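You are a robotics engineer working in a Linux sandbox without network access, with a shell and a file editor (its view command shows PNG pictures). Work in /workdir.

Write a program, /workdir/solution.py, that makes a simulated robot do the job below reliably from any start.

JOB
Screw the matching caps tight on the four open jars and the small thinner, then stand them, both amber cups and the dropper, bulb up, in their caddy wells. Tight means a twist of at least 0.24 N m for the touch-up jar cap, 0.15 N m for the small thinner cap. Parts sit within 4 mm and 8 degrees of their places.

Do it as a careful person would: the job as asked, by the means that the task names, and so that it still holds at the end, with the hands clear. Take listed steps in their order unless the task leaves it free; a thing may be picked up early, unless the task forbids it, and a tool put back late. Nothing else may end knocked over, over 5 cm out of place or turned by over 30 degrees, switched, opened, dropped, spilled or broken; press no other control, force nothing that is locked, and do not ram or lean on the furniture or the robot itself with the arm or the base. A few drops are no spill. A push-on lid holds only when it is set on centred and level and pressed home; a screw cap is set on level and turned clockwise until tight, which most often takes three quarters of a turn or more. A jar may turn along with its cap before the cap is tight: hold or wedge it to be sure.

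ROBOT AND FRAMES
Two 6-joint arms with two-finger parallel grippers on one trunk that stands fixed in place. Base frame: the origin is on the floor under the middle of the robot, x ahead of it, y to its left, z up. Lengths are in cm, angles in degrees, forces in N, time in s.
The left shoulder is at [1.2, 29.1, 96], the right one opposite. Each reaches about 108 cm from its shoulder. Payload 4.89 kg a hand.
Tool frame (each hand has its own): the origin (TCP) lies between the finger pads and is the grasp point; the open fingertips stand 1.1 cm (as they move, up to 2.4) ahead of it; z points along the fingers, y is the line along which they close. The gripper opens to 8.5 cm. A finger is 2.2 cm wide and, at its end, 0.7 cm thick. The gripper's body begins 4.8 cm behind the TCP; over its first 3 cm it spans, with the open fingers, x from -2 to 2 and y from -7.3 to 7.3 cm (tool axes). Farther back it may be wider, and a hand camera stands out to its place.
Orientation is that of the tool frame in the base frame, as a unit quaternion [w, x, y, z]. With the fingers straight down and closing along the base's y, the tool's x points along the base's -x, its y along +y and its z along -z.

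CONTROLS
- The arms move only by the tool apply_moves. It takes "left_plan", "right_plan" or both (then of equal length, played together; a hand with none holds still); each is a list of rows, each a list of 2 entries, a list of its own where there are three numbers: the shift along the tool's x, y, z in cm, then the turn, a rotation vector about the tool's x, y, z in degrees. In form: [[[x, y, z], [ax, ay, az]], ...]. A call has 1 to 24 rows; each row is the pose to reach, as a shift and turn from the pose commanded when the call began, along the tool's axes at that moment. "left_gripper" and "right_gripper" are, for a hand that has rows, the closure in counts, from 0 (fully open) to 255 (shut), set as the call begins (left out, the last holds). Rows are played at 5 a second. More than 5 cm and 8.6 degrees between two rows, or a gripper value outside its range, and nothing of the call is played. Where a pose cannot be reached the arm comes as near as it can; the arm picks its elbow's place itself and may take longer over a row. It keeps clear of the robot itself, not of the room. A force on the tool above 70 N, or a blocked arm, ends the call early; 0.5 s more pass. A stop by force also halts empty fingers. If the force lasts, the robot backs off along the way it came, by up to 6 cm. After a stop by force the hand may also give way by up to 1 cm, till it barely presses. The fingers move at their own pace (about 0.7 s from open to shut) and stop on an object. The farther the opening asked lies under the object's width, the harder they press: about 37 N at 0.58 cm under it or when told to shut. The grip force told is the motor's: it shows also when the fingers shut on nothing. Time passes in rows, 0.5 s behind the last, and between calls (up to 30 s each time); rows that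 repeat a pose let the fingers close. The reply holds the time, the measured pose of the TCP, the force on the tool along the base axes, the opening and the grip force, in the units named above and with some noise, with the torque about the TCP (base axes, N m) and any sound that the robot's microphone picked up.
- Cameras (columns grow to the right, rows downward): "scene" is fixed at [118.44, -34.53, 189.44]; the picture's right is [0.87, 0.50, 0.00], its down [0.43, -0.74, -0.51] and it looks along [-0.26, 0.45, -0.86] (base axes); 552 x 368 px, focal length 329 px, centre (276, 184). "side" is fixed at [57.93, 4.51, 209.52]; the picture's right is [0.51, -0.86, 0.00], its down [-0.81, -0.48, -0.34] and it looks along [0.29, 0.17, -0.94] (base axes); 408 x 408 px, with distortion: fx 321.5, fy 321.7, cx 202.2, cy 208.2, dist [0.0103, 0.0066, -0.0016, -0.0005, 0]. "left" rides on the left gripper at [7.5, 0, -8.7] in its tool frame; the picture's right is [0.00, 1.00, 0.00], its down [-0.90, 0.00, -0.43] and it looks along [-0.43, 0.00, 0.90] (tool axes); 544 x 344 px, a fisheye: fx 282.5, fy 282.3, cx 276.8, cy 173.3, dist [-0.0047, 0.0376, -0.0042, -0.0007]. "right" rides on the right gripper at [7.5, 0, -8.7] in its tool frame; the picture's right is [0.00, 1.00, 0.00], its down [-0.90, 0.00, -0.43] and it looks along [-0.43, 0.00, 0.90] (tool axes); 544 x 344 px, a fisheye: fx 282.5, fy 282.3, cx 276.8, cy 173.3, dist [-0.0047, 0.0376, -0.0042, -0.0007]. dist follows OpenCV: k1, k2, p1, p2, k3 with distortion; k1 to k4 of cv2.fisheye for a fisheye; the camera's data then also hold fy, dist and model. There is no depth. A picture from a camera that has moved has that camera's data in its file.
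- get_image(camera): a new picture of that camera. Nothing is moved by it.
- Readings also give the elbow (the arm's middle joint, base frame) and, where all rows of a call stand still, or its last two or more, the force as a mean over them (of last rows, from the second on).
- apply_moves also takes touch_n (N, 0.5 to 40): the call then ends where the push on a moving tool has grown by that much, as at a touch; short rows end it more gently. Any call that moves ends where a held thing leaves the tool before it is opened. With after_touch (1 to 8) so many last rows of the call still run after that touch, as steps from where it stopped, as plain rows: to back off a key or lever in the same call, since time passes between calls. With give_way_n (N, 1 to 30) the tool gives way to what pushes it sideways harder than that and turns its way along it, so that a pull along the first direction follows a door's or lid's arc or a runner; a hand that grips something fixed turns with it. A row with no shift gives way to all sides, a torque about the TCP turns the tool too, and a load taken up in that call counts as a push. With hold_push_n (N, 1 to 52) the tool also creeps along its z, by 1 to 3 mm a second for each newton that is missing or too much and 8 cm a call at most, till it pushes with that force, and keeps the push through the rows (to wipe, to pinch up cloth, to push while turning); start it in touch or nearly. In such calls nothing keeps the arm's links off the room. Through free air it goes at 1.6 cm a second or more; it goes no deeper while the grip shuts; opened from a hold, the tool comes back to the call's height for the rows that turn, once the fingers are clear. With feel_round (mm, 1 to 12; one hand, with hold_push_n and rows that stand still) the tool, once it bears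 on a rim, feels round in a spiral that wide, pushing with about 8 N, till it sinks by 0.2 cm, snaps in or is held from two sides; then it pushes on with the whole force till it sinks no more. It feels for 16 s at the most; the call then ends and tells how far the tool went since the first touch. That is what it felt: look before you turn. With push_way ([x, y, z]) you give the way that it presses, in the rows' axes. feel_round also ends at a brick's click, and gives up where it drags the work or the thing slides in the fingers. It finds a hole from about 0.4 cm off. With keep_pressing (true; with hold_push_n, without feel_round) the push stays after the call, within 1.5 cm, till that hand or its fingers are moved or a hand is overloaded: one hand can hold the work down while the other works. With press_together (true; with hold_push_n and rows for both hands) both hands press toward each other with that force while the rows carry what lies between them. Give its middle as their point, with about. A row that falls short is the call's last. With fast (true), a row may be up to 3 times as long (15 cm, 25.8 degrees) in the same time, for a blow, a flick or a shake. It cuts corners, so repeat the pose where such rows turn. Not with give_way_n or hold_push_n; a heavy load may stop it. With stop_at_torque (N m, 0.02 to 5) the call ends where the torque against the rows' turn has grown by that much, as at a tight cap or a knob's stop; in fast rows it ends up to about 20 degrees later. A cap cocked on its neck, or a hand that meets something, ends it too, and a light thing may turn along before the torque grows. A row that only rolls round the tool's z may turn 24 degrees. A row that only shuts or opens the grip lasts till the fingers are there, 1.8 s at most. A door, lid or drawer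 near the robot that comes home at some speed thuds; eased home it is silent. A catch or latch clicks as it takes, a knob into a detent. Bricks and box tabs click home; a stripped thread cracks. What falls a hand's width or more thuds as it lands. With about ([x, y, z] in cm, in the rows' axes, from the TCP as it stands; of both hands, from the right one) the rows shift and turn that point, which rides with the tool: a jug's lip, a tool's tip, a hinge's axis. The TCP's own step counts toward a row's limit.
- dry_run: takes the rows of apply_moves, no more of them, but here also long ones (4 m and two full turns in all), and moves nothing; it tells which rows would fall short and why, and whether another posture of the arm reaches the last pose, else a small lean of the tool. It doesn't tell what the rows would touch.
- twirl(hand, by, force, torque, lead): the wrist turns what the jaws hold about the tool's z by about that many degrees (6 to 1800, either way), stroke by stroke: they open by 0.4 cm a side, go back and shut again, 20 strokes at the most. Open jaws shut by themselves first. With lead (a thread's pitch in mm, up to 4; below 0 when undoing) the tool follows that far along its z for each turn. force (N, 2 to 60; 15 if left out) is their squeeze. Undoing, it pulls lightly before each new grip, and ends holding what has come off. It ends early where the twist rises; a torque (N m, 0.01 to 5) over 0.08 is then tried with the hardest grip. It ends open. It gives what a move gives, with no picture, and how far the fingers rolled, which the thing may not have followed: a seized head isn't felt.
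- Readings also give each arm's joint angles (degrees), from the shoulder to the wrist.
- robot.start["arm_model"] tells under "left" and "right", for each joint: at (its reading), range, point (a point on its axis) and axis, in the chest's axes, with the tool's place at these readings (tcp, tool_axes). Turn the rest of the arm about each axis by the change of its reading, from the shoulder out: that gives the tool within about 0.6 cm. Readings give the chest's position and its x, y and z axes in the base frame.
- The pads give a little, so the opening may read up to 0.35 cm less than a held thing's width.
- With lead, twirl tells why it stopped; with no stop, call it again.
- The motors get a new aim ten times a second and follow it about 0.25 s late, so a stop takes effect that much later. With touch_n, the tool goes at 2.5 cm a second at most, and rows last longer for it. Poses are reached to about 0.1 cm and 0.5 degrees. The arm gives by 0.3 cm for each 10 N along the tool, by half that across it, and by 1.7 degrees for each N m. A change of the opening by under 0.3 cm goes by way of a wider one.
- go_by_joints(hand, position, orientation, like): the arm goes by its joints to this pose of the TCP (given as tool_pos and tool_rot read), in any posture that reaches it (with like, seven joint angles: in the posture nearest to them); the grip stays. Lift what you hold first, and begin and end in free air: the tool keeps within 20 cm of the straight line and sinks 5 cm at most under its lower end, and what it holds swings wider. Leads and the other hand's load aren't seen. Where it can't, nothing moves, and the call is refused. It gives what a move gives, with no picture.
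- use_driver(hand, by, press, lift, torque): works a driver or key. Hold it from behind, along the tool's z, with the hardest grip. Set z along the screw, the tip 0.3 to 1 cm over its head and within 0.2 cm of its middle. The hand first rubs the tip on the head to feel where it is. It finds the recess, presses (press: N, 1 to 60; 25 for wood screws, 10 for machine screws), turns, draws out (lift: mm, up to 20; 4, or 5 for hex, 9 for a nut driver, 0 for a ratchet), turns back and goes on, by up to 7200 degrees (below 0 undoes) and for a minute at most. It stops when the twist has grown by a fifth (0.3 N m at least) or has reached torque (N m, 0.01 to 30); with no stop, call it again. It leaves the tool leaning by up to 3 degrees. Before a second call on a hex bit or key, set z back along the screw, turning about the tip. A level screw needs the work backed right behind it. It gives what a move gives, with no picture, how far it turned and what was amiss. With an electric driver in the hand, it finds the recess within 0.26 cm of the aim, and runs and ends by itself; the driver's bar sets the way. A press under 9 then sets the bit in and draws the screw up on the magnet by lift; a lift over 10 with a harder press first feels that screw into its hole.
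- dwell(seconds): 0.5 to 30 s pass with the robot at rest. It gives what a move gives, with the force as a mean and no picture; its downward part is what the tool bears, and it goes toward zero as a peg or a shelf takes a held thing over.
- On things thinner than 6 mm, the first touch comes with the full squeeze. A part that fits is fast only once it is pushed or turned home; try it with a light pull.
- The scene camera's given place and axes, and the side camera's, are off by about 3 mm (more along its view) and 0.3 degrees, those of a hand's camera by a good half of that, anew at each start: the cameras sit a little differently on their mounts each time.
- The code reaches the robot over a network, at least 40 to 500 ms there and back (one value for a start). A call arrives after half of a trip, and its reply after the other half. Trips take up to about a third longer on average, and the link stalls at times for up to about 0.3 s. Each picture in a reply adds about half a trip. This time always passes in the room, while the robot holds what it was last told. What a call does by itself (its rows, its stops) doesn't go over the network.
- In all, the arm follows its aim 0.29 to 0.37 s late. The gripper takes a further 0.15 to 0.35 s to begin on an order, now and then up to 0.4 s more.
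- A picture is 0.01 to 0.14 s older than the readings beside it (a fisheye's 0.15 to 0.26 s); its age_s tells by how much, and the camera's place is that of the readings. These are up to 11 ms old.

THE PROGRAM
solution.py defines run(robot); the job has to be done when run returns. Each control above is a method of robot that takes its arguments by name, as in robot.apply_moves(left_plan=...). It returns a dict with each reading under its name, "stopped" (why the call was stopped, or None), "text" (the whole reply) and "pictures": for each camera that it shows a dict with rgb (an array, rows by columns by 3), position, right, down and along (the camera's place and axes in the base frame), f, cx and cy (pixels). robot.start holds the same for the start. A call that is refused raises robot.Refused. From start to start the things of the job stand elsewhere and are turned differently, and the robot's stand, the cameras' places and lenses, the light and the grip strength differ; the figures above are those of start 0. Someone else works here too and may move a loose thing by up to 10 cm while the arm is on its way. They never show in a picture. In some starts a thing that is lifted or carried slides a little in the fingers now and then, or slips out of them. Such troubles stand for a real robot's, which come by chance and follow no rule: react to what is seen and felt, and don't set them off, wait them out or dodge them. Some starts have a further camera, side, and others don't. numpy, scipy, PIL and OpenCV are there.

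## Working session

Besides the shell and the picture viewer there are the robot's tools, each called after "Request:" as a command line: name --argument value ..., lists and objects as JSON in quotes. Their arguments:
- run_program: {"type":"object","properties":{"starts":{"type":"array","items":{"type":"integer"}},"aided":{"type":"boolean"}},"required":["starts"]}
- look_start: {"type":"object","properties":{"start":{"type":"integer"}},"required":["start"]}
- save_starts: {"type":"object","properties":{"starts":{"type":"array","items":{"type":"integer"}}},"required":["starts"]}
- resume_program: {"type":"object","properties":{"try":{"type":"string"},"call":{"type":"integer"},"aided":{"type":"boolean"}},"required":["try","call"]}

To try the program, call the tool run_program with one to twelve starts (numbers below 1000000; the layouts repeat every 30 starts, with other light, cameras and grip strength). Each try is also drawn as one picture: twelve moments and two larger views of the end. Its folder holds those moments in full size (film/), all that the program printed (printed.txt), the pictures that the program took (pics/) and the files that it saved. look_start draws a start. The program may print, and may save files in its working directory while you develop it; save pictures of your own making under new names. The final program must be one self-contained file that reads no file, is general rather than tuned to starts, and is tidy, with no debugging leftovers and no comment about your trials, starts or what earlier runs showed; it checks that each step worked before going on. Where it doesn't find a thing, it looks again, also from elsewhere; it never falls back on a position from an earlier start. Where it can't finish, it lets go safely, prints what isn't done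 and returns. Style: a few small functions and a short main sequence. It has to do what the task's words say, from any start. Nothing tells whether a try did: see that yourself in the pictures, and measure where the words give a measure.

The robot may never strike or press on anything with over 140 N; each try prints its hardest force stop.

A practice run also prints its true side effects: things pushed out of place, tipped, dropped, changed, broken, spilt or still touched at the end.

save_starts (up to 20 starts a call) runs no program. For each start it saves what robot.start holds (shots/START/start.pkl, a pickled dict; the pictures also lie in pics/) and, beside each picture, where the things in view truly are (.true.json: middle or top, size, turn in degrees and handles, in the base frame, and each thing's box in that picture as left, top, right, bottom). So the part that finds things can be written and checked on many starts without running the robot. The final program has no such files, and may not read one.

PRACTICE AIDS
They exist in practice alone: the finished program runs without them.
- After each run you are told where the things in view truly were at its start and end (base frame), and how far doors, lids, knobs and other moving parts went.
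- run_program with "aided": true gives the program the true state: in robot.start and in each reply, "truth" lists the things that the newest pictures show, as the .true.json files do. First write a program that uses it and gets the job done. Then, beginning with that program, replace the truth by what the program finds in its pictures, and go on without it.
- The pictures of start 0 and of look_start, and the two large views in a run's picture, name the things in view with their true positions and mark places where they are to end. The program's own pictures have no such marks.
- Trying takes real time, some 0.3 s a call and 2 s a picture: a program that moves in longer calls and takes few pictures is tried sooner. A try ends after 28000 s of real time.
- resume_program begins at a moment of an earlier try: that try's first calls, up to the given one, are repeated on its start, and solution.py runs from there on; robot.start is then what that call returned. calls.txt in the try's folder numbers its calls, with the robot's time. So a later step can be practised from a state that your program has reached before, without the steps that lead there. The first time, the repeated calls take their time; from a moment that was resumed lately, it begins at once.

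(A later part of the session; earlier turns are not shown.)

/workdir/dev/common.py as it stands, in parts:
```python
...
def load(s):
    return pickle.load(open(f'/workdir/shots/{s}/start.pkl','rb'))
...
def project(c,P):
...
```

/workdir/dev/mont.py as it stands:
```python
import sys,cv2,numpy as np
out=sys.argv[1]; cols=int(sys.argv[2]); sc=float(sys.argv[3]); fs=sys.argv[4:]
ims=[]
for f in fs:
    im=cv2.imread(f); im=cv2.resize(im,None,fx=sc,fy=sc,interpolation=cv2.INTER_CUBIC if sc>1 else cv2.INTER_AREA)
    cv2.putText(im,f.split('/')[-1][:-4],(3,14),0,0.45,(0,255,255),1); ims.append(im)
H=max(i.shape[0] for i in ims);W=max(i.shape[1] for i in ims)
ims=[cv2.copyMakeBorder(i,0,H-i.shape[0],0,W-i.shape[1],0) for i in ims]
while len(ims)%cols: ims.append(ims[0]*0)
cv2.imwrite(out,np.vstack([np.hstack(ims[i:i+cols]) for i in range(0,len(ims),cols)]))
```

Request:
run_program --starts '[0,1,9,13,16,19]' --aided true

```text
start 0: the program ran to its end; ended at 49 s after 47 calls; force stops 0; side effects: none; picture: runs/006_start0/film.png
truly, at the start (base frame, cm): paint caddy middle [89.8, 9.4, 75.2], turned -106.0 degrees; touch-up jar middle [94.7, 25.2, 76.4], turned -163.0 degrees; touch-up jar middle [88.0, 25.8, 76.4], turned 25.0 degrees; touch-up jar middle [85.3, -15.2, 76.4], turned -3.0 degrees; touch-up jar middle [76.0, 12.2, 76.4], turned -122.0 degrees; small thinner bottle middle [80.2, 26.6, 78.8], turned -35.0 degrees; amber measuring cup middle [86.9, -31.1, 75.9], turned 4.0 degrees; amber measuring cup middle [94.2, -20.0, 75.9], turned 39.0 degrees; paint dropper middle [78.5, -1.8, 74.5], turned -5.0 degrees; touch-up jar cap middle [78.6, -13.5, 74.8], turned -173.0 degrees; touch-up jar cap middle [79.8, -31.0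, 74.8], turned -87.0 degrees; touch-up jar cap middle [80.4, -23.3, 74.8], turned -118.0 degrees; touch-up jar cap middle [93.5, -29.3, 74.8], turned 145.0 degrees; small thinner cap middle [92.9, -8.4, 74.8], turned -13.0 degrees
truly, at the end (base frame, cm): paint caddy middle [89.8, 9.4, 75.2], turned -106.0 degrees; touch-up jar middle [94.7, 25.2, 76.4], turned -163.0 degrees; touch-up jar middle [88.0, 25.8, 76.4], turned 25.0 degrees; touch-up jar middle [85.3, -15.2, 76.4], turned -3.0 degrees; touch-up jar middle [76.0, 12.2, 76.4], turned -122.0 degrees; small thinner bottle middle [80.2, 26.6, 78.8], turned -35.0 degrees; amber measuring cup middle [86.9, -31.1, 75.9], turned 4.0 degrees; amber measuring cup middle [94.2, -20.0, 75.9], turned 39.0 degrees; paint dropper middle [78.5, -1.8, 74.5], turned -5.0 degrees; touch-up jar cap middle [78.6, -13.5, 74.8], turned -173.0 degrees; touch-up jar cap middle [79.8, -31.0, 74.8], turned -87.0 degrees; touch-up jar cap middle [80.4, -23.3, 74.8], turned -118.0 degrees; touch-up jar cap middle [93.5, -29.3, 74.8], turned 145.0 degrees; small thinner cap middle [92.9, -8.4, 74.8], turned -13.0 degrees; left model wing middle [103.2, -22.0, 74.7], turned -90.0 degrees; kitchen scale tare button middle [111.8, -26.1, 75.9], slid to -0.0 (shut 0.0, open 0.2)
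truly, parts that move: kitchen scale tare button slides from 0 (shut) to 2 (open) mm: -0 at the start, -0 to -0 on the way, -0 at the end
25.57  95.42 -24.85   5.06] F[0.2, 0.0, -0.1] M[-0.02, 0.03, -0.01] w8.53 g0.1  
both e[-0.24  0.09  0.15 -0.23 -0.11] t22.3 rt40 left p[ 54.76  35.09 102.15  -0.23  -0.11] F[0.1, 0.0, 0.2] M[-0.04, 0.02, 0.03] w8.53 g0.0  
both e[-0.13 -0.04  0.21 -0.24 -0.18] t22.3 rt40 right p[82.68  9.36 99.88 -0.24 14.82] F[0.3, -0.2, -0.7] M[-0.02, -0.01, 0.0] w8.52 g0.0  
go e[-0.01  0.06 -0.08  0.05 -0.02] t24.0 rt43 right p[86.62  8.31 88.7  20.05 24.98] F[0.1, 0.7, 0.3] M[-0.01, -0.01, 0.0] w8.52 g0.1  
go e[  3.31  -4.12  -1.05 -91.91  39.23] t25.7 rt47 right p[85.05  9.94 89.06 58.09  9.23] F[0.6, -0.5, -0.1] M[0.03, -0.02, 0.0] w8.52 g0.0  ['right hand out of reach, approached as far as the arm can: row 3 (row 3: joint 3 at its end (1 is at the shoulder); short by 0.3 cm and 6.0 degrees)']
go e[ 0.05 -0.04  0.2  -0.5  -0.23] t27.4 rt51 right p[89.26  6.04 88.98 79.5  24.77] F[-0.4, -0.1, 0.5] M[0.0, -0.01, 0.02] w8.52 g0.1  
go e[ 0.19 -0.14  0.06 -0.23  0.39] t30.1 rt57 right p[ 76.19  12.06  87.56 -26.02   0.39] F[-0.4, -0.3, -0.1] M[0.02, 0.02, -0.03] w8.52 g0.0  
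go e[ 0.12 -0.28  0.31 -0.05  0.16] t31.9 rt62 right p[78.62 -2.08 87.81 20.39  0.16] F[-0.3, -0.2, -0.4] M[0.0, 0.0, -0.02] w8.52 g0.1  
go e[ 0.21 -0.42  0.4  -0.02 -0.1 ] t33.5 rt65 right p[92.17 -9.26 87.9  24.98  4.9 ] F[0.0, -0.1, -0.8] M[-0.02, 0.01, -0.03] w8.52 g0.0  
go e[ 0.11 -0.23  0.36 -0.05  0.07] t35.2 rt68 right p[ 85.41 -15.43  87.86  15.29   0.07] F[0.0, -0.3, 0.4] M[0.02, -0.02, -0.01] w8.52 g0.1  
go e[-0.05 -0.13  0.24 -0.22 -0.15] t37.0 rt72 right p[ 78.55 -13.63  87.74  52.72  -0.15] F[0.6, 0.5, -0.7] M[0.01, -0.01, 0.04] w8.52 g0.0  
go e[-0.24 -0.16  0.43  0.03 -0.06] t38.9 rt76 right p[ 93.26 -20.64  87.93  34.1    4.94] F[-0.2, 0.6, 0.1] M[0.0, 0.0, -0.01] w8.52 g0.1  
go e[-0.25 -0.01  0.32 -0.24  0.24] t40.7 rt80 right p[ 80.15 -23.31  87.82  -5.96   0.24] F[0.2, 0.5, -0.1] M[0.01, -0.01, 0.01] w8.52 g0.1  
go e[-0.12  0.    0.41 -0.12 -0.24] t43.2 rt85 right p[ 93.38 -29.3   87.91  81.24  -0.24] F[0.0, -0.4, 0.2] M[0.01, -0.01, -0.02] w8.52 g0.0  
go e[-0.13  0.06  0.37 -0.29  0.15] t45.0 rt89 right p[ 86.77 -31.04  87.87  34.08   0.15] F[0.6, -0.2, -1.2] M[0.02, 0.0, -0.01] w8.52 g0.0  
go e[-0.1  -0.02  0.22 -0.07  0.28] t47.1 rt93 right p[ 79.7  -31.02  87.72 -16.91   0.28] F[-0.3, 0.9, 0.1] M[0.03, -0.01, -0.01] w8.52 g0.1  
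go e[-0.09 -0.11  0.2  -0.07  0.28] t48.7 rt99 right p[ 75.71 -31.11  95.7  -16.91   0.28] F[0.6, 0.1, 0.6] M[0.01, 0.03, 0.0] w8.52 g0.0

start 1: the program ran to its end; ended at 52 s after 47 calls; force stops 0; side effects: none; picture: runs/006_start1/film.png
truly, at the start (base frame, cm): paint caddy middle [74.9, 0.3, 75.2], turned -136.0 degrees; touch-up jar middle [101.6, 17.0, 76.4], turned -161.0 degrees; touch-up jar middle [83.3, 17.1, 76.4], turned 120.0 degrees; touch-up jar middle [96.6, 11.0, 76.4], turned 165.0 degrees; touch-up jar middle [88.9, 21.0, 76.4], turned 125.0 degrees; small thinner bottle middle [91.4, 6.2, 78.8], turned -53.0 degrees; amber measuring cup middle [67.6, -15.3, 75.9], turned -96.0 degrees; amber measuring cup middle [62.6, -22.1, 75.9], turned -135.0 degrees; paint dropper middle [68.4, 6.9, 74.5], turned -50.0 degrees; touch-up jar cap middle [77.3, -12.0, 74.8], turned 73.0 degrees; touch-up jar cap middle [53.7, -19.0, 74.8], turned -42.0 degrees; touch-up jar cap middle [59.1, -4.8, 74.8], turned -125.0 degrees; touch-up jar cap middle [64.1, -9.1, 74.8], turned 80.0 degrees; small thinner cap middle [59.1, -13.1, 74.8], turned 26.0 degrees; kitchen scale tare button middle [74.8, -33.8, 75.9], slid to -0.0 (shut 0.0, open 0.2); left model wing middle [71.6, -24.9, 74.7], turned -135.0 degrees
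truly, at the end (base frame, cm): paint caddy middle [74.9, 0.3, 75.2], turned -136.0 degrees; touch-up jar middle [101.6, 17.0, 76.4], turned -161.0 degrees; touch-up jar middle [83.3, 17.1, 76.4], turned 120.0 degrees; touch-up jar middle [96.6, 11.0, 76.4], turned 165.0 degrees; touch-up jar middle [88.9, 21.0, 76.4], turned 125.0 degrees; small thinner bottle middle [91.4, 6.2, 78.8], turned -53.0 degrees; amber measuring cup middle [67.6, -15.3, 75.9], turned -96.0 degrees; amber measuring cup middle [62.6, -22.1, 75.9], turned -135.0 degrees; paint dropper middle [68.4, 6.9, 74.5], turned -50.0 degrees; touch-up jar cap middle [77.3, -12.0, 74.8], turned 73.0 degrees; touch-up jar cap middle [53.7, -19.0, 74.8], turned -42.0 degrees; touch-up jar cap middle [59.1, -4.8, 74.8], turned -125.0 degrees; touch-up jar cap middle [64.1, -9.1, 74.8], turned 80.0 degrees; small thinner cap middle [59.1, -13.1, 74.8], turned 26.0 degrees; left model wing middle [71.6, -24.9, 74.7], turned -135.0 degrees; kitchen scale tare button middle [74.8, -33.8, 75.9], slid to -0.0 (shut 0.0, open 0.2)
truly, parts that move: kitchen scale tare button slides from 0 (shut) to 2 (open) mm: -0 at the start, -0 to -0 on the way, -0 at the end
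7.3 rt32 left p[ 95.17  11.39  87.63 -24.89   9.92] F[-0.1, 0.7, 0.1] M[-0.02, 0.01, 0.0] w8.53 g0.0  
go e[-0.03 -0.28  0.17  0.02 -0.11] t19.0 rt37 left p[ 88.87  20.72  87.67 -44.77  -0.11] F[-0.2, 0.3, -1.0] M[-0.03, 0.04, 0.02] w8.53 g0.0  
go e[ 0.05  0.08 -0.07  0.02 -0.06] t21.2 rt41 left p[98.53 16.8  87.43  5.13 19.94] F[-1.2, -0.3, 0.5] M[-0.01, 0.01, -0.02] w8.53 g0.1  
go e[ 0.03  0.03 -0.02  0.02 -0.06] t22.9 rt45 left p[94.51 16.75 95.48  5.13 19.94] F[-0.7, -0.2, -0.6] M[-0.01, 0.01, -0.02] w8.53 g0.1  
both e[ 0.   -0.34 -0.11  0.11 -0.  ] t25.3 rt48 left p[ 55.    34.66 101.89   0.11  -0.  ] F[0.2, 0.5, 0.1] M[-0.02, 0.02, 0.0] w8.53 g0.1  
both e[ 0.21 -0.21 -0.13  0.   -0.11] t25.3 rt48 right p[ 74.38   0.09 100.56   0.    -0.11] F[0.3, -0.1, 0.0] M[-0.05, -0.01, -0.03] w8.5 g0.1  
go e[-0.05 -0.39  0.09  0.08 -0.11] t27.2 rt52 right p[71.68 -1.24 88.87 20.08 24.89] F[0.4, -0.5, 0.3] M[-0.02, 0.02, -0.01] w8.5 g0.0  
go e[-0.04 -0.04  0.06  0.06 -0.02] t30.4 rt58 right p[ 70.14   2.98  92.11 150.06 -15.02] F[-0.1, -0.6, 0.6] M[0.01, -0.01, -0.02] w8.5 g0.0  
go e[ 0.04 -0.    0.05  0.02  0.15] t32.7 rt63 right p[75.32  2.44 89.1  80.02  0.15] F[0.2, -0.2, 0.4] M[-0.03, 0.01, 0.04] w8.5 g0.1  
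go e[ 0.06 -0.03 -0.08 -0.09 -0.  ] t35.0 rt68 right p[68.46  6.87 87.42  0.57 -0.  ] F[0.6, 0.8, -0.4] M[0.01, -0.03, 0.01] w8.5 g0.0  
go e[-0.11 -0.05  0.12  0.01 -0.02] t37.3 rt71 right p[ 77.19 -12.05  87.62  77.66  -0.02] F[0.3, -0.5, -0.3] M[0.02, 0.01, 0.01] w8.5 g0.0  
go e[-0.08  0.11 -0.14  0.06  0.03] t39.4 rt75 right p[64.02 -8.99 87.36 25.54  0.03] F[-0.1, -0.3, -0.5] M[0.02, -0.03, -0.01] w8.5 g0.1  
go e[-0.14  0.03 -0.24 -0.    0.11] t41.4 rt79 right p[ 58.96  -4.77  87.26 -10.1    0.11] F[0.3, -0.3, 0.1] M[-0.02, -0.03, 0.0] w8.5 g0.1  
go e[ 0.12 -0.04 -0.13  0.11  0.09] t43.9 rt83 right p[ 67.72 -15.34  87.37  70.37   0.09] F[0.1, 0.2, -0.1] M[0.01, -0.01, -0.01] w8.5 g0.1  
go e[-0.09 -0.06 -0.07 -0.15 -0.1 ] t45.6 rt87 right p[ 59.01 -13.16  87.43  58.31  -0.1 ] F[0.0, 0.7, 0.1] M[0.01, 0.0, 0.01] w8.5 g0.2  
go e[ 0.07 -0.02  0.    0.08 -0.1 ] t48.0 rt91 right p[ 62.67 -22.12  87.5   -9.76  -0.1 ] F[0.4, 0.2, -0.6] M[-0.02, 0.01, -0.02] w8.5 g0.1  
go e[ 0.08  0.   -0.12 -0.06  0.08] t49.9 rt95 right p[ 53.78 -19.    87.38  31.8    0.08] F[0.0, -0.8, 0.6] M[0.03, -0.01, 0.0] w8.5 g0.0  
go e[ 0.26 -0.08  0.22 -0.06  0.08] t51.7 rt99 right p[ 49.96 -19.08  95.72  31.8    0.08] F[0.5, -0.2, -0.2] M[0.01, 0.01, 0.0] w8.5 g0.0

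start 9: the program ran to its end; ended at 70 s after 47 calls; force stops 0; side effects: none; picture: runs/006_start9/film.png
truly, at the start (base frame, cm): paint caddy middle [78.9, 9.3, 75.2], turned -101.0 degrees; touch-up jar middle [67.0, 34.9, 76.4], turned 110.0 degrees; touch-up jar middle [74.0, 37.8, 76.4], turned -125.0 degrees; touch-up jar middle [67.1, 19.4, 76.4], turned -144.0 degrees; touch-up jar middle [77.2, 26.6, 76.4], turned -158.0 degrees; small thinner bottle middle [86.8, 32.3, 78.8], turned 1.0 degrees; amber measuring cup middle [84.1, -8.0, 75.9], turned 66.0 degrees; amber measuring cup middle [82.5, -15.5, 75.9], turned -108.0 degrees; paint dropper middle [68.5, 8.2, 74.5], turned -5.0 degrees; touch-up jar cap middle [73.2, -12.1, 74.8], turned -99.0 degrees; touch-up jar cap middle [76.4, -5.2, 74.8], turned 6.0 degrees; touch-up jar cap middle [82.2, -22.6, 74.8], turned 109.0 degrees; touch-up jar cap middle [75.3, -20.3, 74.8], turned -46.0 degrees; small thinner cap middle [66.8, -17.0, 74.8], turned -165.0 degrees; left model wing middle [93.2, -12.0, 74.7], turned -90.0 degrees; kitchen scale tare button middle [101.8, -16.1, 75.9], slid to -0.0 (shut 0.0, open 0.2)
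truly, at the end (base frame, cm): paint caddy middle [78.9, 9.3, 75.2], turned -101.0 degrees; touch-up jar middle [67.0, 34.9, 76.4], turned 110.0 degrees; touch-up jar middle [74.0, 37.8, 76.4], turned -125.0 degrees; touch-up jar middle [67.1, 19.4, 76.4], turned -144.0 degrees; touch-up jar middle [77.2, 26.6, 76.4], turned -158.0 degrees; small thinner bottle middle [86.8, 32.3, 78.8], turned 1.0 degrees; amber measuring cup middle [84.1, -8.0, 75.9], turned 66.0 degrees; amber measuring cup middle [82.5, -15.5, 75.9], turned -108.0 degrees; paint dropper middle [68.5, 8.2, 74.5], turned -5.0 degrees; touch-up jar cap middle [73.2, -12.1, 74.8], turned -99.0 degrees; touch-up jar cap middle [76.4, -5.2, 74.8], turned 6.0 degrees; touch-up jar cap middle [82.2, -22.6, 74.8], turned 109.0 degrees; touch-up jar cap middle [75.3, -20.3, 74.8], turned -46.0 degrees; small thinner cap middle [66.8, -17.0, 74.8], turned -165.0 degrees; left model wing middle [93.2, -12.0, 74.7], turned -90.0 degrees; kitchen scale tare button middle [101.8, -16.1, 75.9], slid to -0.0 (shut 0.0, open 0.2)
truly, parts that move: kitchen scale tare button slides from 0 (shut) to 2 (open) mm: -0 at the start, -0 to -0 on the way, -0 at the end
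6.81  34.96  87.19 -35.86   0.11] F[-0.3, -1.1, -0.6] M[0.03, 0.04, 0.0] w8.53 g0.1  
go e[-0.18  0.   -0.31  0.15 -0.09] t26.6 rt45 left p[ 86.62  32.3   90.29 -75.62  -0.09] F[0.4, -0.8, 0.2] M[-0.02, 0.02, 0.05] w8.53 g0.2  
go e[-0.5   0.09  0.15  0.02 -0.09] t29.2 rt50 left p[ 73.5   37.89  87.65 -73.49  -0.09] F[0.6, 0.0, -0.9] M[0.04, 0.01, -0.02] w8.53 g0.0  
go e[-0.17 -0.07  0.21  0.02 -0.09] t31.8 rt56 left p[ 69.83  37.73  95.71 -73.49  -0.09] F[-0.9, -0.5, -1.0] M[-0.04, 0.01, -0.01] w8.53 g0.1  
both e[ 0.09 -0.1  -0.09  0.    0.  ] t34.7 rt58 left p[ 55.09  34.9  101.91   0.     0.  ] F[-0.5, -0.7, -0.1] M[-0.01, 0.02, 0.0] w8.53 g0.2  
both e[ 0.06 -0.2  -0.28  0.12  0.04] t34.7 rt58 right p[ 76.12   9.1  100.25   0.12   5.04] F[0.5, 0.2, -0.5] M[-0.01, 0.0, 0.0] w8.54 g0.1  
go e[-0.14 -0.26 -0.06 -0.1  -0.17] t37.2 rt64 right p[75.59  7.89 88.72 19.9  24.83] F[0.2, -0.8, 0.4] M[0.02, -0.03, -0.02] w8.54 g0.1  
go e[ 0.03  0.12 -0.06 -0.32  0.05] t41.2 rt70 right p[ 74.21  12.14  91.99 149.68 -14.95] F[-0.6, -1.0, -0.6] M[0.03, 0.02, 0.0] w8.54 g0.1  
go e[ 0.06 -0.04 -0.04 -0.16  0.14] t44.4 rt77 right p[79.15 10.31 89.15 79.84  5.14] F[-0.5, 0.2, 0.9] M[-0.01, 0.01, 0.0] w8.54 g0.1  
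go e[ 0.11 -0.02 -0.08  0.04  0.13] t48.0 rt83 right p[ 68.61   8.18  87.42 -22.26   0.13] F[0.6, 0.2, 0.2] M[0.01, 0.0, -0.02] w8.54 g0.1  
go e[-0.21  0.15 -0.26 -0.06  0.  ] t50.5 rt88 right p[76.19 -5.05 87.24  5.84  0.  ] F[0.9, 0.2, 1.0] M[0.0, -0.01, -0.04] w8.54 g0.1  
go e[ 0.05  0.07 -0.07  0.02 -0.13] t53.5 rt92 right p[84.15 -7.93 87.43 66.01 -0.13] F[-0.4, 0.3, 0.4] M[-0.04, -0.01, 0.0] w8.54 g0.0  
go e[ 0.18 -0.09 -0.21 -0.12  0.  ] t56.0 rt99 right p[ 73.38 -12.19  87.29  41.47   0.  ] F[0.5, 0.7, 0.1] M[0.03, 0.04, 0.02] w8.54 g0.0  
go e[ 0.06  0.    0.01 -0.25 -0.1 ] t58.8 rt106 right p[ 82.56 -15.5   87.51  80.99  -0.1 ] F[0.2, -1.3, -0.2] M[0.02, 0.0, -0.01] w8.54 g0.0  
go e[-0.02 -0.06 -0.12  0.25 -0.15] t62.0 rt111 right p[ 66.78 -17.06  87.38  17.02  -0.15] F[-0.4, 0.3, 0.1] M[0.02, -0.05, 0.0] w8.54 g0.0  
go e[ 0.07  0.02  0.15  0.02 -0.03] t64.8 rt115 right p[ 75.37 -20.28  87.65 -26.93  -0.03] F[-0.5, 0.7, -0.2] M[-0.01, 0.06, 0.02] w8.54 g0.0  
go e[-0.08 -0.28  0.06  0.12  0.09] t67.1 rt121 right p[ 82.12 -22.88  87.56 -19.58   0.09] F[-0.2, -0.6, 0.0] M[-0.01, 0.0, 0.0] w8.54 g0.0  
go e[ 0.13 -0.25 -0.03  0.01  0.21] t69.6 rt125 right p[ 78.33 -22.85  95.47 -19.7    0.21] F[-0.4, 0.3, -0.8] M[-0.01, 0.01, -0.05] w8.54 g0.1

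start 13: the program ran to its end; ended at 55 s after 47 calls; force stops 0; side effects: none; picture: runs/006_start13/film.png
truly, at the start (base frame, cm): paint caddy middle [88.8, 13.0, 75.2], turned -90.0 degrees; touch-up jar middle [79.5, 28.2, 76.4], turned 108.0 degrees; touch-up jar middle [86.6, 29.3, 76.4], turned 66.0 degrees; touch-up jar middle [87.0, 39.7, 76.4], turned -108.0 degrees; touch-up jar middle [93.4, 35.6, 76.4], turned 100.0 degrees; small thinner bottle middle [95.5, 28.8, 78.8], turned 95.0 degrees; amber measuring cup middle [87.3, -2.1, 75.9], turned -121.0 degrees; amber measuring cup middle [101.9, 6.9, 75.9], turned 94.0 degrees; paint dropper middle [78.5, 13.2, 74.5], turned -5.0 degrees; touch-up jar cap middle [98.3, 17.1, 74.8], turned 29.0 degrees; touch-up jar cap middle [94.5, -12.8, 74.8], turned 74.0 degrees; touch-up jar cap middle [87.5, -13.8, 74.8], turned -69.0 degrees; touch-up jar cap middle [81.3, -16.1, 74.8], turned -23.0 degrees; small thinner cap middle [81.5, -9.6, 74.8], turned 9.0 degrees
truly, at the end (base frame, cm): paint caddy middle [88.8, 13.0, 75.2], turned -90.0 degrees; touch-up jar middle [79.5, 28.2, 76.4], turned 108.0 degrees; touch-up jar middle [86.6, 29.3, 76.4], turned 66.0 degrees; touch-up jar middle [87.0, 39.7, 76.4], turned -108.0 degrees; touch-up jar middle [93.4, 35.6, 76.4], turned 100.0 degrees; small thinner bottle middle [95.5, 28.8, 78.8], turned 95.0 degrees; amber measuring cup middle [87.3, -2.1, 75.9], turned -121.0 degrees; amber measuring cup middle [101.9, 6.9, 75.9], turned 94.0 degrees; paint dropper middle [78.5, 13.2, 74.5], turned -5.0 degrees; touch-up jar cap middle [98.3, 17.1, 74.8], turned 29.0 degrees; touch-up jar cap middle [94.5, -12.8, 74.8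], turned 74.0 degrees; touch-up jar cap middle [87.5, -13.8, 74.8], turned -69.0 degrees; touch-up jar cap middle [81.3, -16.1, 74.8], turned -23.0 degrees; small thinner cap middle [81.5, -9.6, 74.8], turned 9.0 degrees; left model wing middle [103.2, -7.0, 74.7], turned -90.0 degrees; kitchen scale tare button middle [111.8, -11.1, 75.9], slid to -0.0 (shut 0.0, open 0.2)
truly, parts that move: kitchen scale tare button slides from 0 (shut) to 2 (open) mm: -0 at the start, -0 to -0 on the way, -0 at the end
 rt39 left p[86.59 29.4  87.39 22.15 -0.25] F[1.0, 0.1, -0.1] M[0.01, 0.0, -0.02] w8.51 g0.1  
go e[ 0.15  0.03 -0.01 -0.07 -0.23] t23.2 rt42 left p[93.55 35.63 87.49  7.22 -0.23] F[0.0, 0.0, 0.0] M[0.03, -0.02, 0.03] w8.51 g0.0  
go e[-0.03  0.05 -0.05  0.18 -0.  ] t25.9 rt47 left p[ 86.97  39.75  87.45 -83.84  -0.  ] F[0.1, 0.0, 0.2] M[0.0, 0.06, -0.01] w8.51 g0.1  
go e[ 0.01 -0.05 -0.08  0.18 -0.  ] t27.7 rt51 left p[ 83.01  39.65  95.42 -83.84  -0.  ] F[0.7, -0.3, 0.6] M[-0.02, -0.02, 0.0] w8.51 g0.0  
both e[-0.23 -0.02  0.24 -0.11  0.23] t30.4 rt53 left p[ 54.77  34.98 102.24  -0.11   0.23] F[0.7, 0.3, 0.5] M[-0.05, 0.0, 0.04] w8.51 g0.0  
both e[-0.21  0.09 -0.15 -0.11  0.04] t30.4 rt53 right p[79.6  13.09 98.83 -0.11 20.04] F[0.1, 0.2, -0.6] M[-0.03, 0.0, 0.03] w8.53 g0.0  
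go e[-0.14 -0.21 -0.35 -0.07  0.1 ] t32.3 rt56 right p[85.49 11.64 88.43 19.93 25.1 ] F[-0.1, 0.0, 1.0] M[-0.03, 0.0, -0.01] w8.53 g0.0  
go e[   5.12   -5.49    0.18 -100.76   50.84] t34.0 rt60 right p[83.92 13.29 88.46 49.24 10.84] F[-0.4, -0.1, -0.2] M[-0.01, -0.01, 0.03] w8.53 g0.0  ['right hand out of reach, approached as far as the arm can: row 3 (row 3: joint 3 at its end (1 is at the shoulder); short by 0.7 cm and 11.0 degrees)']
go e[-0.01  0.14  0.28  0.04 -0.37] t36.2 rt64 right p[88.02  8.77 88.72 80.04 29.63] F[-0.7, 0.3, 0.1] M[0.02, 0.0, 0.01] w8.53 g0.1  
go e[0.08 0.09 0.19 0.1  0.09] t39.0 rt70 right p[ 77.67  13.79  87.69 -28.65   5.09] F[0.4, 1.3, 0.5] M[-0.02, -0.01, 0.02] w8.53 g0.1  
go e[ 0.05 -0.03  0.38 -0.22 -0.07] t41.4 rt74 right p[95.79  4.   87.88 24.78 34.93] F[-0.4, 0.3, -0.2] M[0.0, 0.0, 0.02] w8.53 g0.1  
go e[ 0.03  0.04  0.42 -0.17 -0.05] t43.3 rt79 right p[86.54 -2.37 87.92 21.21  4.95] F[-0.5, 0.1, 0.2] M[0.02, 0.0, 0.02] w8.53 g0.1  
go e[ 0.06  0.04  0.37 -0.1   0.22] t45.3 rt82 right p[ 81.56  -9.56  87.87 -22.26   0.22] F[0.1, -0.6, 0.1] M[0.02, 0.02, 0.03] w8.53 g0.1  
go e[ 0.24  0.06  0.35 -0.16 -0.44] t47.4 rt87 right p[ 93.8  -13.18  87.85  24.84   4.56] F[-0.4, -0.7, 0.6] M[0.02, -0.01, -0.03] w8.53 g0.1  
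go e[ 0.23 -0.01  0.32  0.09 -0.2 ] t49.2 rt91 right p[ 87.73 -13.81  87.82  51.95  -0.2 ] F[0.9, 0.1, 0.7] M[-0.01, 0.0, 0.03] w8.53 g0.1  
go e[ 0.25  0.11  0.3   0.16 -0.3 ] t51.8 rt95 right p[ 81.55 -15.99  87.8   43.43  -0.3 ] F[1.0, -0.6, 0.4] M[-0.01, -0.02, 0.01] w8.53 g0.0  
go e[-0.14  0.28  0.36  0.16 -0.19] t54.5 rt101 right p[ 77.16 -15.82  95.86  43.43  -0.19] F[0.7, 0.6, -0.3] M[-0.02, -0.03, -0.04] w8.53 g0.0

start 16: the program ran to its end; ended at 51 s after 47 calls; force stops 0; side effects: none; picture: runs/006_start16/film.png
truly, at the start (base frame, cm): paint caddy middle [67.8, -0.5, 75.2], turned -142.0 degrees; touch-up jar middle [75.5, 21.6, 76.4], turned 143.0 degrees; touch-up jar middle [79.2, 11.2, 76.4], turned 69.0 degrees; touch-up jar middle [89.3, 21.5, 76.4], turned -125.0 degrees; touch-up jar middle [91.0, 13.5, 76.4], turned -65.0 degrees; small thinner bottle middle [82.5, 5.7, 78.8], turned 41.0 degrees; amber measuring cup middle [72.6, -14.0, 75.9], turned 177.0 degrees; amber measuring cup middle [52.9, -22.5, 75.9], turned -150.0 degrees; paint dropper middle [61.3, 6.9, 74.5], turned -50.0 degrees; touch-up jar cap middle [42.9, -11.0, 74.8], turned -166.0 degrees; touch-up jar cap middle [52.1, -1.5, 74.8], turned -125.0 degrees; touch-up jar cap middle [51.3, -14.2, 74.8], turned -153.0 degrees; touch-up jar cap middle [44.4, -20.1, 74.8], turned 32.0 degrees; small thinner cap middle [59.0, -13.3, 74.8], turned -173.0 degrees; kitchen scale tare button middle [67.7, -33.9, 75.9], slid to -0.0 (shut 0.0, open 0.2); left model wing middle [64.5, -24.9, 74.7], turned -135.0 degrees
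truly, at the end (base frame, cm): paint caddy middle [67.8, -0.5, 75.2], turned -142.0 degrees; touch-up jar middle [75.5, 21.6, 76.4], turned 143.0 degrees; touch-up jar middle [79.2, 11.2, 76.4], turned 69.0 degrees; touch-up jar middle [89.3, 21.5, 76.4], turned -125.0 degrees; touch-up jar middle [91.0, 13.5, 76.4], turned -65.0 degrees; small thinner bottle middle [82.5, 5.7, 78.8], turned 41.0 degrees; amber measuring cup middle [72.6, -14.0, 75.9], turned 177.0 degrees; amber measuring cup middle [52.9, -22.5, 75.9], turned -150.0 degrees; paint dropper middle [61.3, 6.9, 74.5], turned -50.0 degrees; touch-up jar cap middle [42.9, -11.0, 74.8], turned -166.0 degrees; touch-up jar cap middle [52.1, -1.5, 74.8], turned -125.0 degrees; touch-up jar cap middle [51.3, -14.2, 74.8], turned -153.0 degrees; touch-up jar cap middle [44.4, -20.1, 74.8], turned 32.0 degrees; small thinner cap middle [59.0, -13.3, 74.8], turned -173.0 degrees; left model wing middle [64.5, -24.9, 74.7], turned -135.0 degrees; kitchen scale tare button middle [67.7, -33.9, 75.9], slid to -0.0 (shut 0.0, open 0.2)
truly, parts that move: kitchen scale tare button slides from 0 (shut) to 2 (open) mm: -0 at the start, -0 to -0 on the way, -0 at the end
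t p[ 75.53  21.6   87.51 -52.98   0.15] F[0.2, 0.4, 0.8] M[0.0, 0.05, 0.03] w8.52 g0.1  
go e[ 0.07 -0.02 -0.03  0.04 -0.  ] t21.0 rt40 left p[91.07 13.48 87.47 -0.34 -0.  ] F[1.0, -0.1, 0.0] M[-0.04, 0.01, -0.02] w8.52 g0.1  
go e[-0.09  0.04 -0.03  0.2   0.11] t22.8 rt44 left p[ 89.21  21.54  87.47 -14.36   0.11] F[0.7, 0.0, 0.4] M[-0.01, 0.02, 0.0] w8.52 g0.1  
go e[ 0.02  0.02 -0.01  0.2   0.11] t24.6 rt48 left p[ 85.32  21.52  95.49 -14.36   0.11] F[1.0, -0.4, 1.0] M[-0.02, 0.0, -0.02] w8.52 g0.1  
both e[ 0.08 -0.07  0.06 -0.11 -0.  ] t26.8 rt50 left p[ 55.08  34.93 102.06  -0.11  -0.  ] F[0.7, -0.5, -0.1] M[-0.01, -0.02, -0.02] w8.52 g0.1  
both e[ 0.12  0.02 -0.06  0.   -0.23] t26.8 rt50 right p[ 67.19  -0.48 100.63   0.    -0.23] F[-0.5, -1.0, 0.4] M[-0.01, -0.02, 0.01] w8.51 g0.0  
go e[-0.09 -0.02 -0.09 -0.02  0.13] t28.6 rt54 right p[64.54 -1.67 88.69 19.98 25.13] F[0.1, -0.6, 0.4] M[-0.05, 0.0, -0.01] w8.51 g0.0  
go e[-0.1  -0.01 -0.03  0.04  0.06] t31.8 rt60 right p[ 62.98   2.21  92.02 150.04 -14.94] F[0.0, -0.1, 0.1] M[0.02, 0.0, 0.01] w8.51 g0.1  
go e[-0.01 -0.02 -0.01 -0.14  0.  ] t34.1 rt64 right p[68.17  1.62 89.04 79.86  0.  ] F[0.5, -0.9, -0.7] M[-0.03, 0.01, -0.03] w8.51 g0.0  
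go e[-0.05  0.07 -0.07  0.1   0.  ] t35.8 rt68 right p[61.25  6.97 87.43 50.82  0.  ] F[-0.3, 0.0, 0.1] M[0.03, 0.01, 0.01] w8.51 g0.1  
go e[ 0.03  0.04 -0.09 -0.02  0.05] t37.7 rt72 right p[ 72.63 -13.96  87.41  54.1    0.05] F[-0.7, 0.3, -0.4] M[-0.02, -0.02, 0.03] w8.51 g0.1  
go e[ 0.02  0.11 -0.08  0.22 -0.06] t39.9 rt76 right p[52.12 -1.39 87.42 29.32 -0.06] F[-0.2, -0.5, 0.4] M[0.04, 0.0, 0.01] w8.51 g0.0  
go e[-0.03  0.   -0.04  0.03 -0.05] t41.6 rt80 right p[ 58.97 -13.3   87.46  56.72  -0.05] F[-0.3, 0.0, 0.5] M[0.01, -0.02, -0.01] w8.51 g0.1  
go e[-0.01  0.06 -0.08  0.2   0.24] t43.9 rt84 right p[ 51.29 -14.14  87.42 -11.36   0.24] F[0.4, -1.3, 0.2] M[-0.04, -0.03, 0.02] w8.51 g0.0  
go e[ 0.03  0.   -0.05 -0.09  0.17] t46.1 rt88 right p[ 52.93 -22.5   87.45  44.56   0.17] F[0.4, 0.5, -0.4] M[-0.03, -0.05, 0.0] w8.51 g0.1  
go e[-0.07 -0.06 -0.04 -0.    0.36] t47.8 rt93 right p[ 42.83 -11.06  87.46  15.63   0.36] F[0.4, 0.0, -0.2] M[0.05, 0.02, -0.01] w8.51 g0.1  
go e[-0.07  0.02 -0.03 -0.01  0.09] t49.5 rt97 right p[ 44.33 -20.08  87.47   9.64   0.09] F[0.3, 0.9, 0.1] M[0.02, 0.04, -0.01] w8.51 g0.1  
go e[-0.13 -0.06  0.01 -0.01  0.21] t51.2 rt101 right p[ 40.27 -20.16  95.51   9.64   0.21] F[0.7, -0.3, -0.1] M[0.02, 0.01, 0.0] w8.51 g0.1

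start 19: the program ran to its end; ended at 45 s after 47 calls; force stops 0; side effects: none; picture: runs/006_start19/film.png
truly, at the start (base frame, cm): paint caddy middle [91.1, 10.0, 75.2], turned -86.0 degrees; touch-up jar middle [86.2, 44.6, 76.4], turned -2.0 degrees; touch-up jar middle [94.7, 26.5, 76.4], turned -15.0 degrees; touch-up jar middle [90.0, 36.1, 76.4], turned -155.0 degrees; touch-up jar middle [80.3, 25.0, 76.4], turned -56.0 degrees; small thinner bottle middle [78.3, 18.0, 78.8], turned -140.0 degrees; amber measuring cup middle [88.3, -6.0, 75.9], turned 5.0 degrees; amber measuring cup middle [94.4, -14.8, 75.9], turned -93.0 degrees; paint dropper middle [78.5, 8.2, 74.5], turned -5.0 degrees; touch-up jar cap middle [86.4, -14.7, 74.8], turned -80.0 degrees; touch-up jar cap middle [75.8, -0.4, 74.8], turned -89.0 degrees; touch-up jar cap middle [81.2, -4.5, 74.8], turned -101.0 degrees; touch-up jar cap middle [77.8, -13.1, 74.8], turned -64.0 degrees; small thinner cap middle [86.8, -21.6, 74.8], turned -61.0 degrees; paint stirrer middle [101.4, 45.4, 74.2], turned -92.0 degrees; paint stirrer middle [105.1, 46.4, 74.2], turned -86.0 degrees
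truly, at the end (base frame, cm): paint caddy middle [91.1, 10.0, 75.2], turned -86.0 degrees; touch-up jar middle [86.2, 44.6, 76.4], turned -2.0 degrees; touch-up jar middle [94.7, 26.5, 76.4], turned -15.0 degrees; touch-up jar middle [90.0, 36.1, 76.4], turned -155.0 degrees; touch-up jar middle [80.3, 25.0, 76.4], turned -56.0 degrees; small thinner bottle middle [78.3, 18.0, 78.8], turned -140.0 degrees; amber measuring cup middle [88.3, -6.0, 75.9], turned 5.0 degrees; amber measuring cup middle [94.4, -14.8, 75.9], turned -93.0 degrees; paint dropper middle [78.5, 8.2, 74.5], turned -5.0 degrees; touch-up jar cap middle [86.4, -14.7, 74.8], turned -80.0 degrees; touch-up jar cap middle [75.8, -0.4, 74.8], turned -89.0 degrees; touch-up jar cap middle [81.2, -4.5, 74.8], turned -101.0 degrees; touch-up jar cap middle [77.8, -13.1, 74.8], turned -64.0 degrees; small thinner cap middle [86.8, -21.6, 74.8], turned -61.0 degrees; left model wing middle [103.2, -12.0, 74.7], turned -90.0 degrees; kitchen scale tare button middle [111.8, -16.1, 75.9], slid to -0.0 (shut 0.0, open 0.2)
truly, parts that move: kitchen scale tare button slides from 0 (shut) to 2 (open) mm: -0 at the start, -0 to -0 on the way, -0 at the end
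t40 left p[89.87 36.05 87.58  7.22  0.11] F[0.5, -0.5, 0.7] M[-0.01, 0.01, 0.01] w8.51 g0.1  
go e[ 0.07  0.06  0.   -0.29  0.11] t20.1 rt44 left p[86.27 44.66 87.5  10.33  0.11] F[1.0, -0.2, 0.1] M[0.04, 0.0, -0.02] w8.51 g0.1  
go e[-0.05 -0.01 -0.16  0.16  0.  ] t21.6 rt47 left p[82.15 44.59 95.34 10.78  0.  ] F[-0.5, 0.4, 0.6] M[0.0, 0.01, 0.0] w8.51 g0.0  
both e[-0.07  0.   -0.51  0.    0.11] t24.3 rt50 left p[ 54.93  35.   101.49   0.     0.11] F[-0.3, -0.6, -0.5] M[0.02, 0.02, 0.01] w8.51 g0.0  
both e[-0.2  -0.05  0.26  0.02  0.15] t24.3 rt50 right p[81.91  9.95 99.24  0.02 20.15] F[-0.8, -0.3, -0.3] M[0.02, 0.0, 0.04] w8.52 g0.1  
go e[-0.   -0.05 -0.07 -0.12  0.02] t25.9 rt55 right p[87.93  8.8  88.71 19.88 25.02] F[-1.1, 0.0, 1.3] M[0.03, 0.01, -0.02] w8.52 g0.1  
go e[   5.3    -5.53    0.21 -102.36   51.32] t27.3 rt60 right p[86.4  10.25 88.49 47.64 11.32] F[-0.7, -0.4, 0.7] M[0.04, 0.0, 0.01] w8.52 g0.1  ['right hand out of reach, approached as far as the arm can: row 3 (row 3: joint 3 at its end (1 is at the shoulder); short by 0.8 cm and 13.0 degrees)']
go e[-0.03 -0.07  0.15  0.04  0.3 ] t29.2 rt65 right p[90.3   5.56 88.59 80.04 30.3 ] F[0.3, -1.2, -0.8] M[0.03, 0.04, 0.02] w8.52 g0.1  
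go e[ 0.11 -0.18  0.13 -0.04  0.  ] t30.8 rt70 right p[78.61  8.02 87.63 75.05  0.  ] F[-0.1, 0.3, -0.5] M[0.0, 0.0, 0.02] w8.52 g0.1  
go e[ 0.   -0.15  0.03  0.24  0.22] t32.8 rt75 right p[75.8  -0.55 87.53 24.49  0.22] F[1.4, 1.0, 0.2] M[0.02, 0.01, 0.01] w8.52 g0.1  
go e[-0.04 -0.11  0.11 -0.15  0.14] t34.8 rt80 right p[ 81.16  -4.61  87.61 -28.13   0.14] F[0.2, 0.0, 0.1] M[0.01, 0.02, -0.01] w8.52 g0.1  
go e[-0.17 -0.04  0.15 -0.07  0.15] t37.2 rt84 right p[88.13 -6.04 87.65 52.21  0.15] F[0.0, -0.1, 0.6] M[0.01, -0.01, -0.04] w8.52 g0.0  
go e[-0.13 -0.25 -0.04 -0.09  0.25] t38.9 rt87 right p[ 77.67 -13.35  87.46  35.64   0.25] F[-0.2, -0.2, -0.1] M[0.05, -0.02, 0.0] w8.52 g0.1  
go e[-0.19  0.06 -0.13 -0.29  0.03] t40.5 rt91 right p[ 86.21 -14.64  87.37  32.05   0.03] F[1.0, -0.6, -0.2] M[-0.02, -0.01, 0.03] w8.52 g0.1  
go e[-0.11  0.05 -0.09  0.05  0.01] t41.9 rt96 right p[ 93.5  -15.07  87.41  22.03   5.01] F[0.1, 1.0, 0.2] M[0.04, 0.0, 0.01] w8.52 g0.1  
go e[-0.1   0.05  0.16 -0.07  0.02] t43.9 rt102 right p[ 86.7  -21.55  87.66  72.59   0.02] F[-0.9, -0.7, 0.1] M[0.02, -0.03, 0.01] w8.52 g0.1  
go e[-0.06  0.08  0.03 -0.07  0.02] t45.5 rt106 right p[ 82.74 -21.52  95.53  72.59   0.02] F[-0.5, -0.5, -0.1] M[-0.01, -0.03, -0.03] w8.52 g0.1
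```

```bash
cd /workdir; ls -ld --time-style=full-iso runs/*; cat $(ls -d runs/* | tail -1)/printed.txt | cut -c1-260
```

```text
drwxr-xr-x 3 agent agent 4096 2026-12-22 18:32:19.239633368 +0000 runs/003_start28
drwxr-xr-x 4 agent agent 4096 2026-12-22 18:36:22.487642258 +0000 runs/004_start28
drwxr-xr-x 4 agent agent 4096 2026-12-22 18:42:06.267654823 +0000 runs/005_start28
drwxr-xr-x 4 agent agent 4096 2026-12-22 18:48:28.407668790 +0000 runs/006_start0
drwxr-xr-x 4 agent agent 4096 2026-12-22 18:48:29.183668819 +0000 runs/006_start1
drwxr-xr-x 4 agent agent 4096 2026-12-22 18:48:28.811668805 +0000 runs/006_start13
drwxr-xr-x 4 agent agent 4096 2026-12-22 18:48:29.463668829 +0000 runs/006_start16
drwxr-xr-x 4 agent agent 4096 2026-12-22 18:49:13.027670421 +0000 runs/006_start19
drwxr-xr-x 4 agent agent 4096 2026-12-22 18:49:30.271671051 +0000 runs/006_start9
both e[-0.5   0.36  0.07 -0.14 -0.23] t1.9 rt2 left p[ 82.36  36.39 102.7  -11.14  -0.23] F[-0.8, 0.0, -0.5] M[0.01, -0.02, -0.02] w8.53 g0.1  
both e[ 0.34  0.03 -0.03  0.09  0.01] t1.9 rt2 right p[ 73.86 -12.04 102.6  -10.91   0.01] F[-0.6, 0.0, 0.0] M[0.02, 0.02, -0.01] w8.54 g0.1  
both e[-0.17 -0.14  0.09 -0.    0.23] t5.7 rt9 left p[ 78.     9.16 100.78  -0.     0.23] F[0.0, -0.7, 0.3] M[0.0, 0.03, 0.0] w8.53 g0.0  
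both e[-0.65  0.06  0.32 -0.11  0.11] t5.7 rt9 right p[ 54.35 -34.94 102.32  -0.11   0.11] F[-0.3, -0.3, -1.1] M[-0.02, 0.03, 0.01] w8.54 g0.1  
go e[-0.22  0.02  0.06 -0.06 -0.13] t8.6 rt15 left p[ 75.51  10.47  88.84 -20.06  24.87] F[-0.3, -0.3, -0.6] M[0.0, 0.0, 0.05] w8.53 g0.0  
go e[ 0.01 -0.08  0.05 -0.17 -0.14] t12.5 rt21 left p[  74.19    6.5    92.1  -150.17  -15.14] F[-1.3, 0.3, 0.1] M[-0.02, 0.02, -0.02] w8.53 g0.0  
go e[ 0.08  0.05  0.05 -0.18  0.24] t15.7 rt26 left p[ 79.36   7.21  89.1  -80.18   0.24] F[-0.2, 0.0, -0.6] M[-0.02, -0.01, 0.01] w8.53 g0.0  
go e[-0.26 -0.02 -0.04  0.02 -0.03] t18.8 rt31 left p[ 66.84  19.38  87.46 -28.6   -0.03] F[0.3, 0.1, 0.5] M[0.01, 0.0, -0.02] w8.53 g0.0  
go e[ 0.08  0.37 -0.09  0.04 -0.03] t21.3 rt36 left p[ 77.28  26.97  87.41 -33.72  -0.03] F[-0.8, -0.2, -0.2] M[0.01, 0.02, -0.02] w8.53 g0.2  
go e[-0.19  0.06 -0.31 -0.04  0.11] t23.8 rt40 left p[ 66.81  34.96  87.19 -35.86   0.11] F[-0.3, -1.1, -0.6] M[0.03, 0.04, 0.0] w8.53 g0.1  
go e[-0.18  0.   -0.31  0.15 -0.09] t26.6 rt45 left p[ 86.62  32.3   90.29 -75.62  -0.09] F[0.4, -0.8, 0.2] M[-0.02, 0.02, 0.05] w8.53 g0.2  
go e[-0.5   0.09  0.15  0.02 -0.09] t29.2 rt50 left p[ 73.5   37.89  87.65 -73.49  -0.09] F[0.6, 0.0, -0.9] M[0.04, 0.01, -0.02] w8.53 g0.0  
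go e[-0.17 -0.07  0.21  0.02 -0.09] t31.8 rt56 left p[ 69.83  37.73  95.71 -73.49  -0.09] F[-0.9, -0.5, -1.0] M[-0.04, 0.01, -0.01] w8.53 g0.1  
both e[ 0.09 -0.1  -0.09  0.    0.  ] t34.7 rt58 left p[ 55.09  34.9  101.91   0.     0.  ] F[-0.5, -0.7, -0.1] M[-0.01, 0.02, 0.0] w8.53 g0.2  
both e[ 0.06 -0.2  -0.28  0.12  0.04] t34.7 rt58 right p[ 76.12   9.1  100.25   0.12   5.04] F[0.5, 0.2, -0.5] M[-0.01, 0.0, 0.0] w8.54 g0.1  
go e[-0.14 -0.26 -0.06 -0.1  -0.17] t37.2 rt64 right p[75.59  7.89 88.72 19.9  24.83] F[0.2, -0.8, 0.4] M[0.02, -0.03, -0.02] w8.54 g0.1  
go e[ 0.03  0.12 -0.06 -0.32  0.05] t41.2 rt70 right p[ 74.21  12.14  91.99 149.68 -14.95] F[-0.6, -1.0, -0.6] M[0.03, 0.02, 0.0] w8.54 g0.1  
go e[ 0.06 -0.04 -0.04 -0.16  0.14] t44.4 rt77 right p[79.15 10.31 89.15 79.84  5.14] F[-0.5, 0.2, 0.9] M[-0.01, 0.01, 0.0] w8.54 g0.1  
go e[ 0.11 -0.02 -0.08  0.04  0.13] t48.0 rt83 right p[ 68.61   8.18  87.42 -22.26   0.13] F[0.6, 0.2, 0.2] M[0.01, 0.0, -0.02] w8.54 g0.1  
go e[-0.21  0.15 -0.26 -0.06  0.  ] t50.5 rt88 right p[76.19 -5.05 87.24  5.84  0.  ] F[0.9, 0.2, 1.0] M[0.0, -0.01, -0.04] w8.54 g0.1  
go e[ 0.05  0.07 -0.07  0.02 -0.13] t53.5 rt92 right p[84.15 -7.93 87.43 66.01 -0.13] F[-0.4, 0.3, 0.4] M[-0.04, -0.01, 0.0] w8.54 g0.0  
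go e[ 0.18 -0.09 -0.21 -0.12  0.  ] t56.0 rt99 right p[ 73.38 -12.19  87.29  41.47   0.  ] F[0.5, 0.7, 0.1] M[0.03, 0.04, 0.02] w8.54 g0.0  
go e[ 0.06  0.    0.01 -0.25 -0.1 ] t58.8 rt106 right p[ 82.56 -15.5   87.51  80.99  -0.1 ] F[0.2, -1.3, -0.2] M[0.02, 0.0, -0.01] w8.54 g0.0  
go e[-0.02 -0.06 -0.12  0.25 -0.15] t62.0 rt111 right p[ 66.78 -17.06  87.38  17.02  -0.15] F[-0.4, 0.3, 0.1] M[0.02, -0.05, 0.0] w8.54 g0.0  
go e[ 0.07  0.02  0.15  0.02 -0.03] t64.8 rt115 right p[ 75.37 -20.28  87.65 -26.93  -0.03] F[-0.5, 0.7, -0.2] M[-0.01, 0.06, 0.02] w8.54 g0.0  
go e[-0.08 -0.28  0.06  0.12  0.09] t67.1 rt121 right p[ 82.12 -22.88  87.56 -19.58   0.09] F[-0.2, -0.6, 0.0] M[-0.01, 0.0, 0.0] w8.54 g0.0  
go e[ 0.13 -0.25 -0.03  0.01  0.21] t69.6 rt125 right p[ 78.33 -22.85  95.47 -19.7    0.21] F[-0.4, 0.3, -0.8] M[-0.01, 0.01, -0.05] w8.54 g0.1  
```

```bash
cd /workdir; python3 - <<'E'
import sys; sys.path.insert(0,'/workdir/dev')
from common import *
from scipy.spatial.transform import Rotation as Rot
def L(n): return pickle.load(open(glob.glob(f'runs/004_start28/shot_{n:03d}*')[0],'rb'))
out=[]
for n,ax in ((7,0),(8,1)):
    d=L(n); c=d['pic']; q=d['read']['left_tool_rot']; R=Rot.from_quat(q[1:]+q[:1]).as_matrix(); p=np.array(d['read']['left_tool_pos'])
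    U,Z=np.meshgrid(np.arange(-11,11,1/40),np.arange(-16,3,1/40))
    P=p+U[...,None]*R[:,ax]+Z[...,None]*R[:,2]
    uv=project(c,P).astype(np.float32)
    im=cv2.remap(c['rgb'],uv[...,0],uv[...,1],cv2.INTER_CUBIC)
    im=(255*(im/255.)**0.5).astype(np.uint8)
    for u in range(-10,11,2): 
        for z in range(-16,3,2): cv2.circle(im,((u+11)*40,(z+16)*40),2,(255,0,0) if u and z else (255,255,0),-1)
    out.append(im)
cv2.imwrite('pics/m1.png',np.hstack(out)[...,::-1])
E
python3 dev/mont.py pics/m2.png 3 1.1 $(ls runs/006_start9/pics/*.png | sed -n '5,13p') $(ls runs/006_start13/pics/*.png | sed -n '5,13p')
```

```text
(no output)
```

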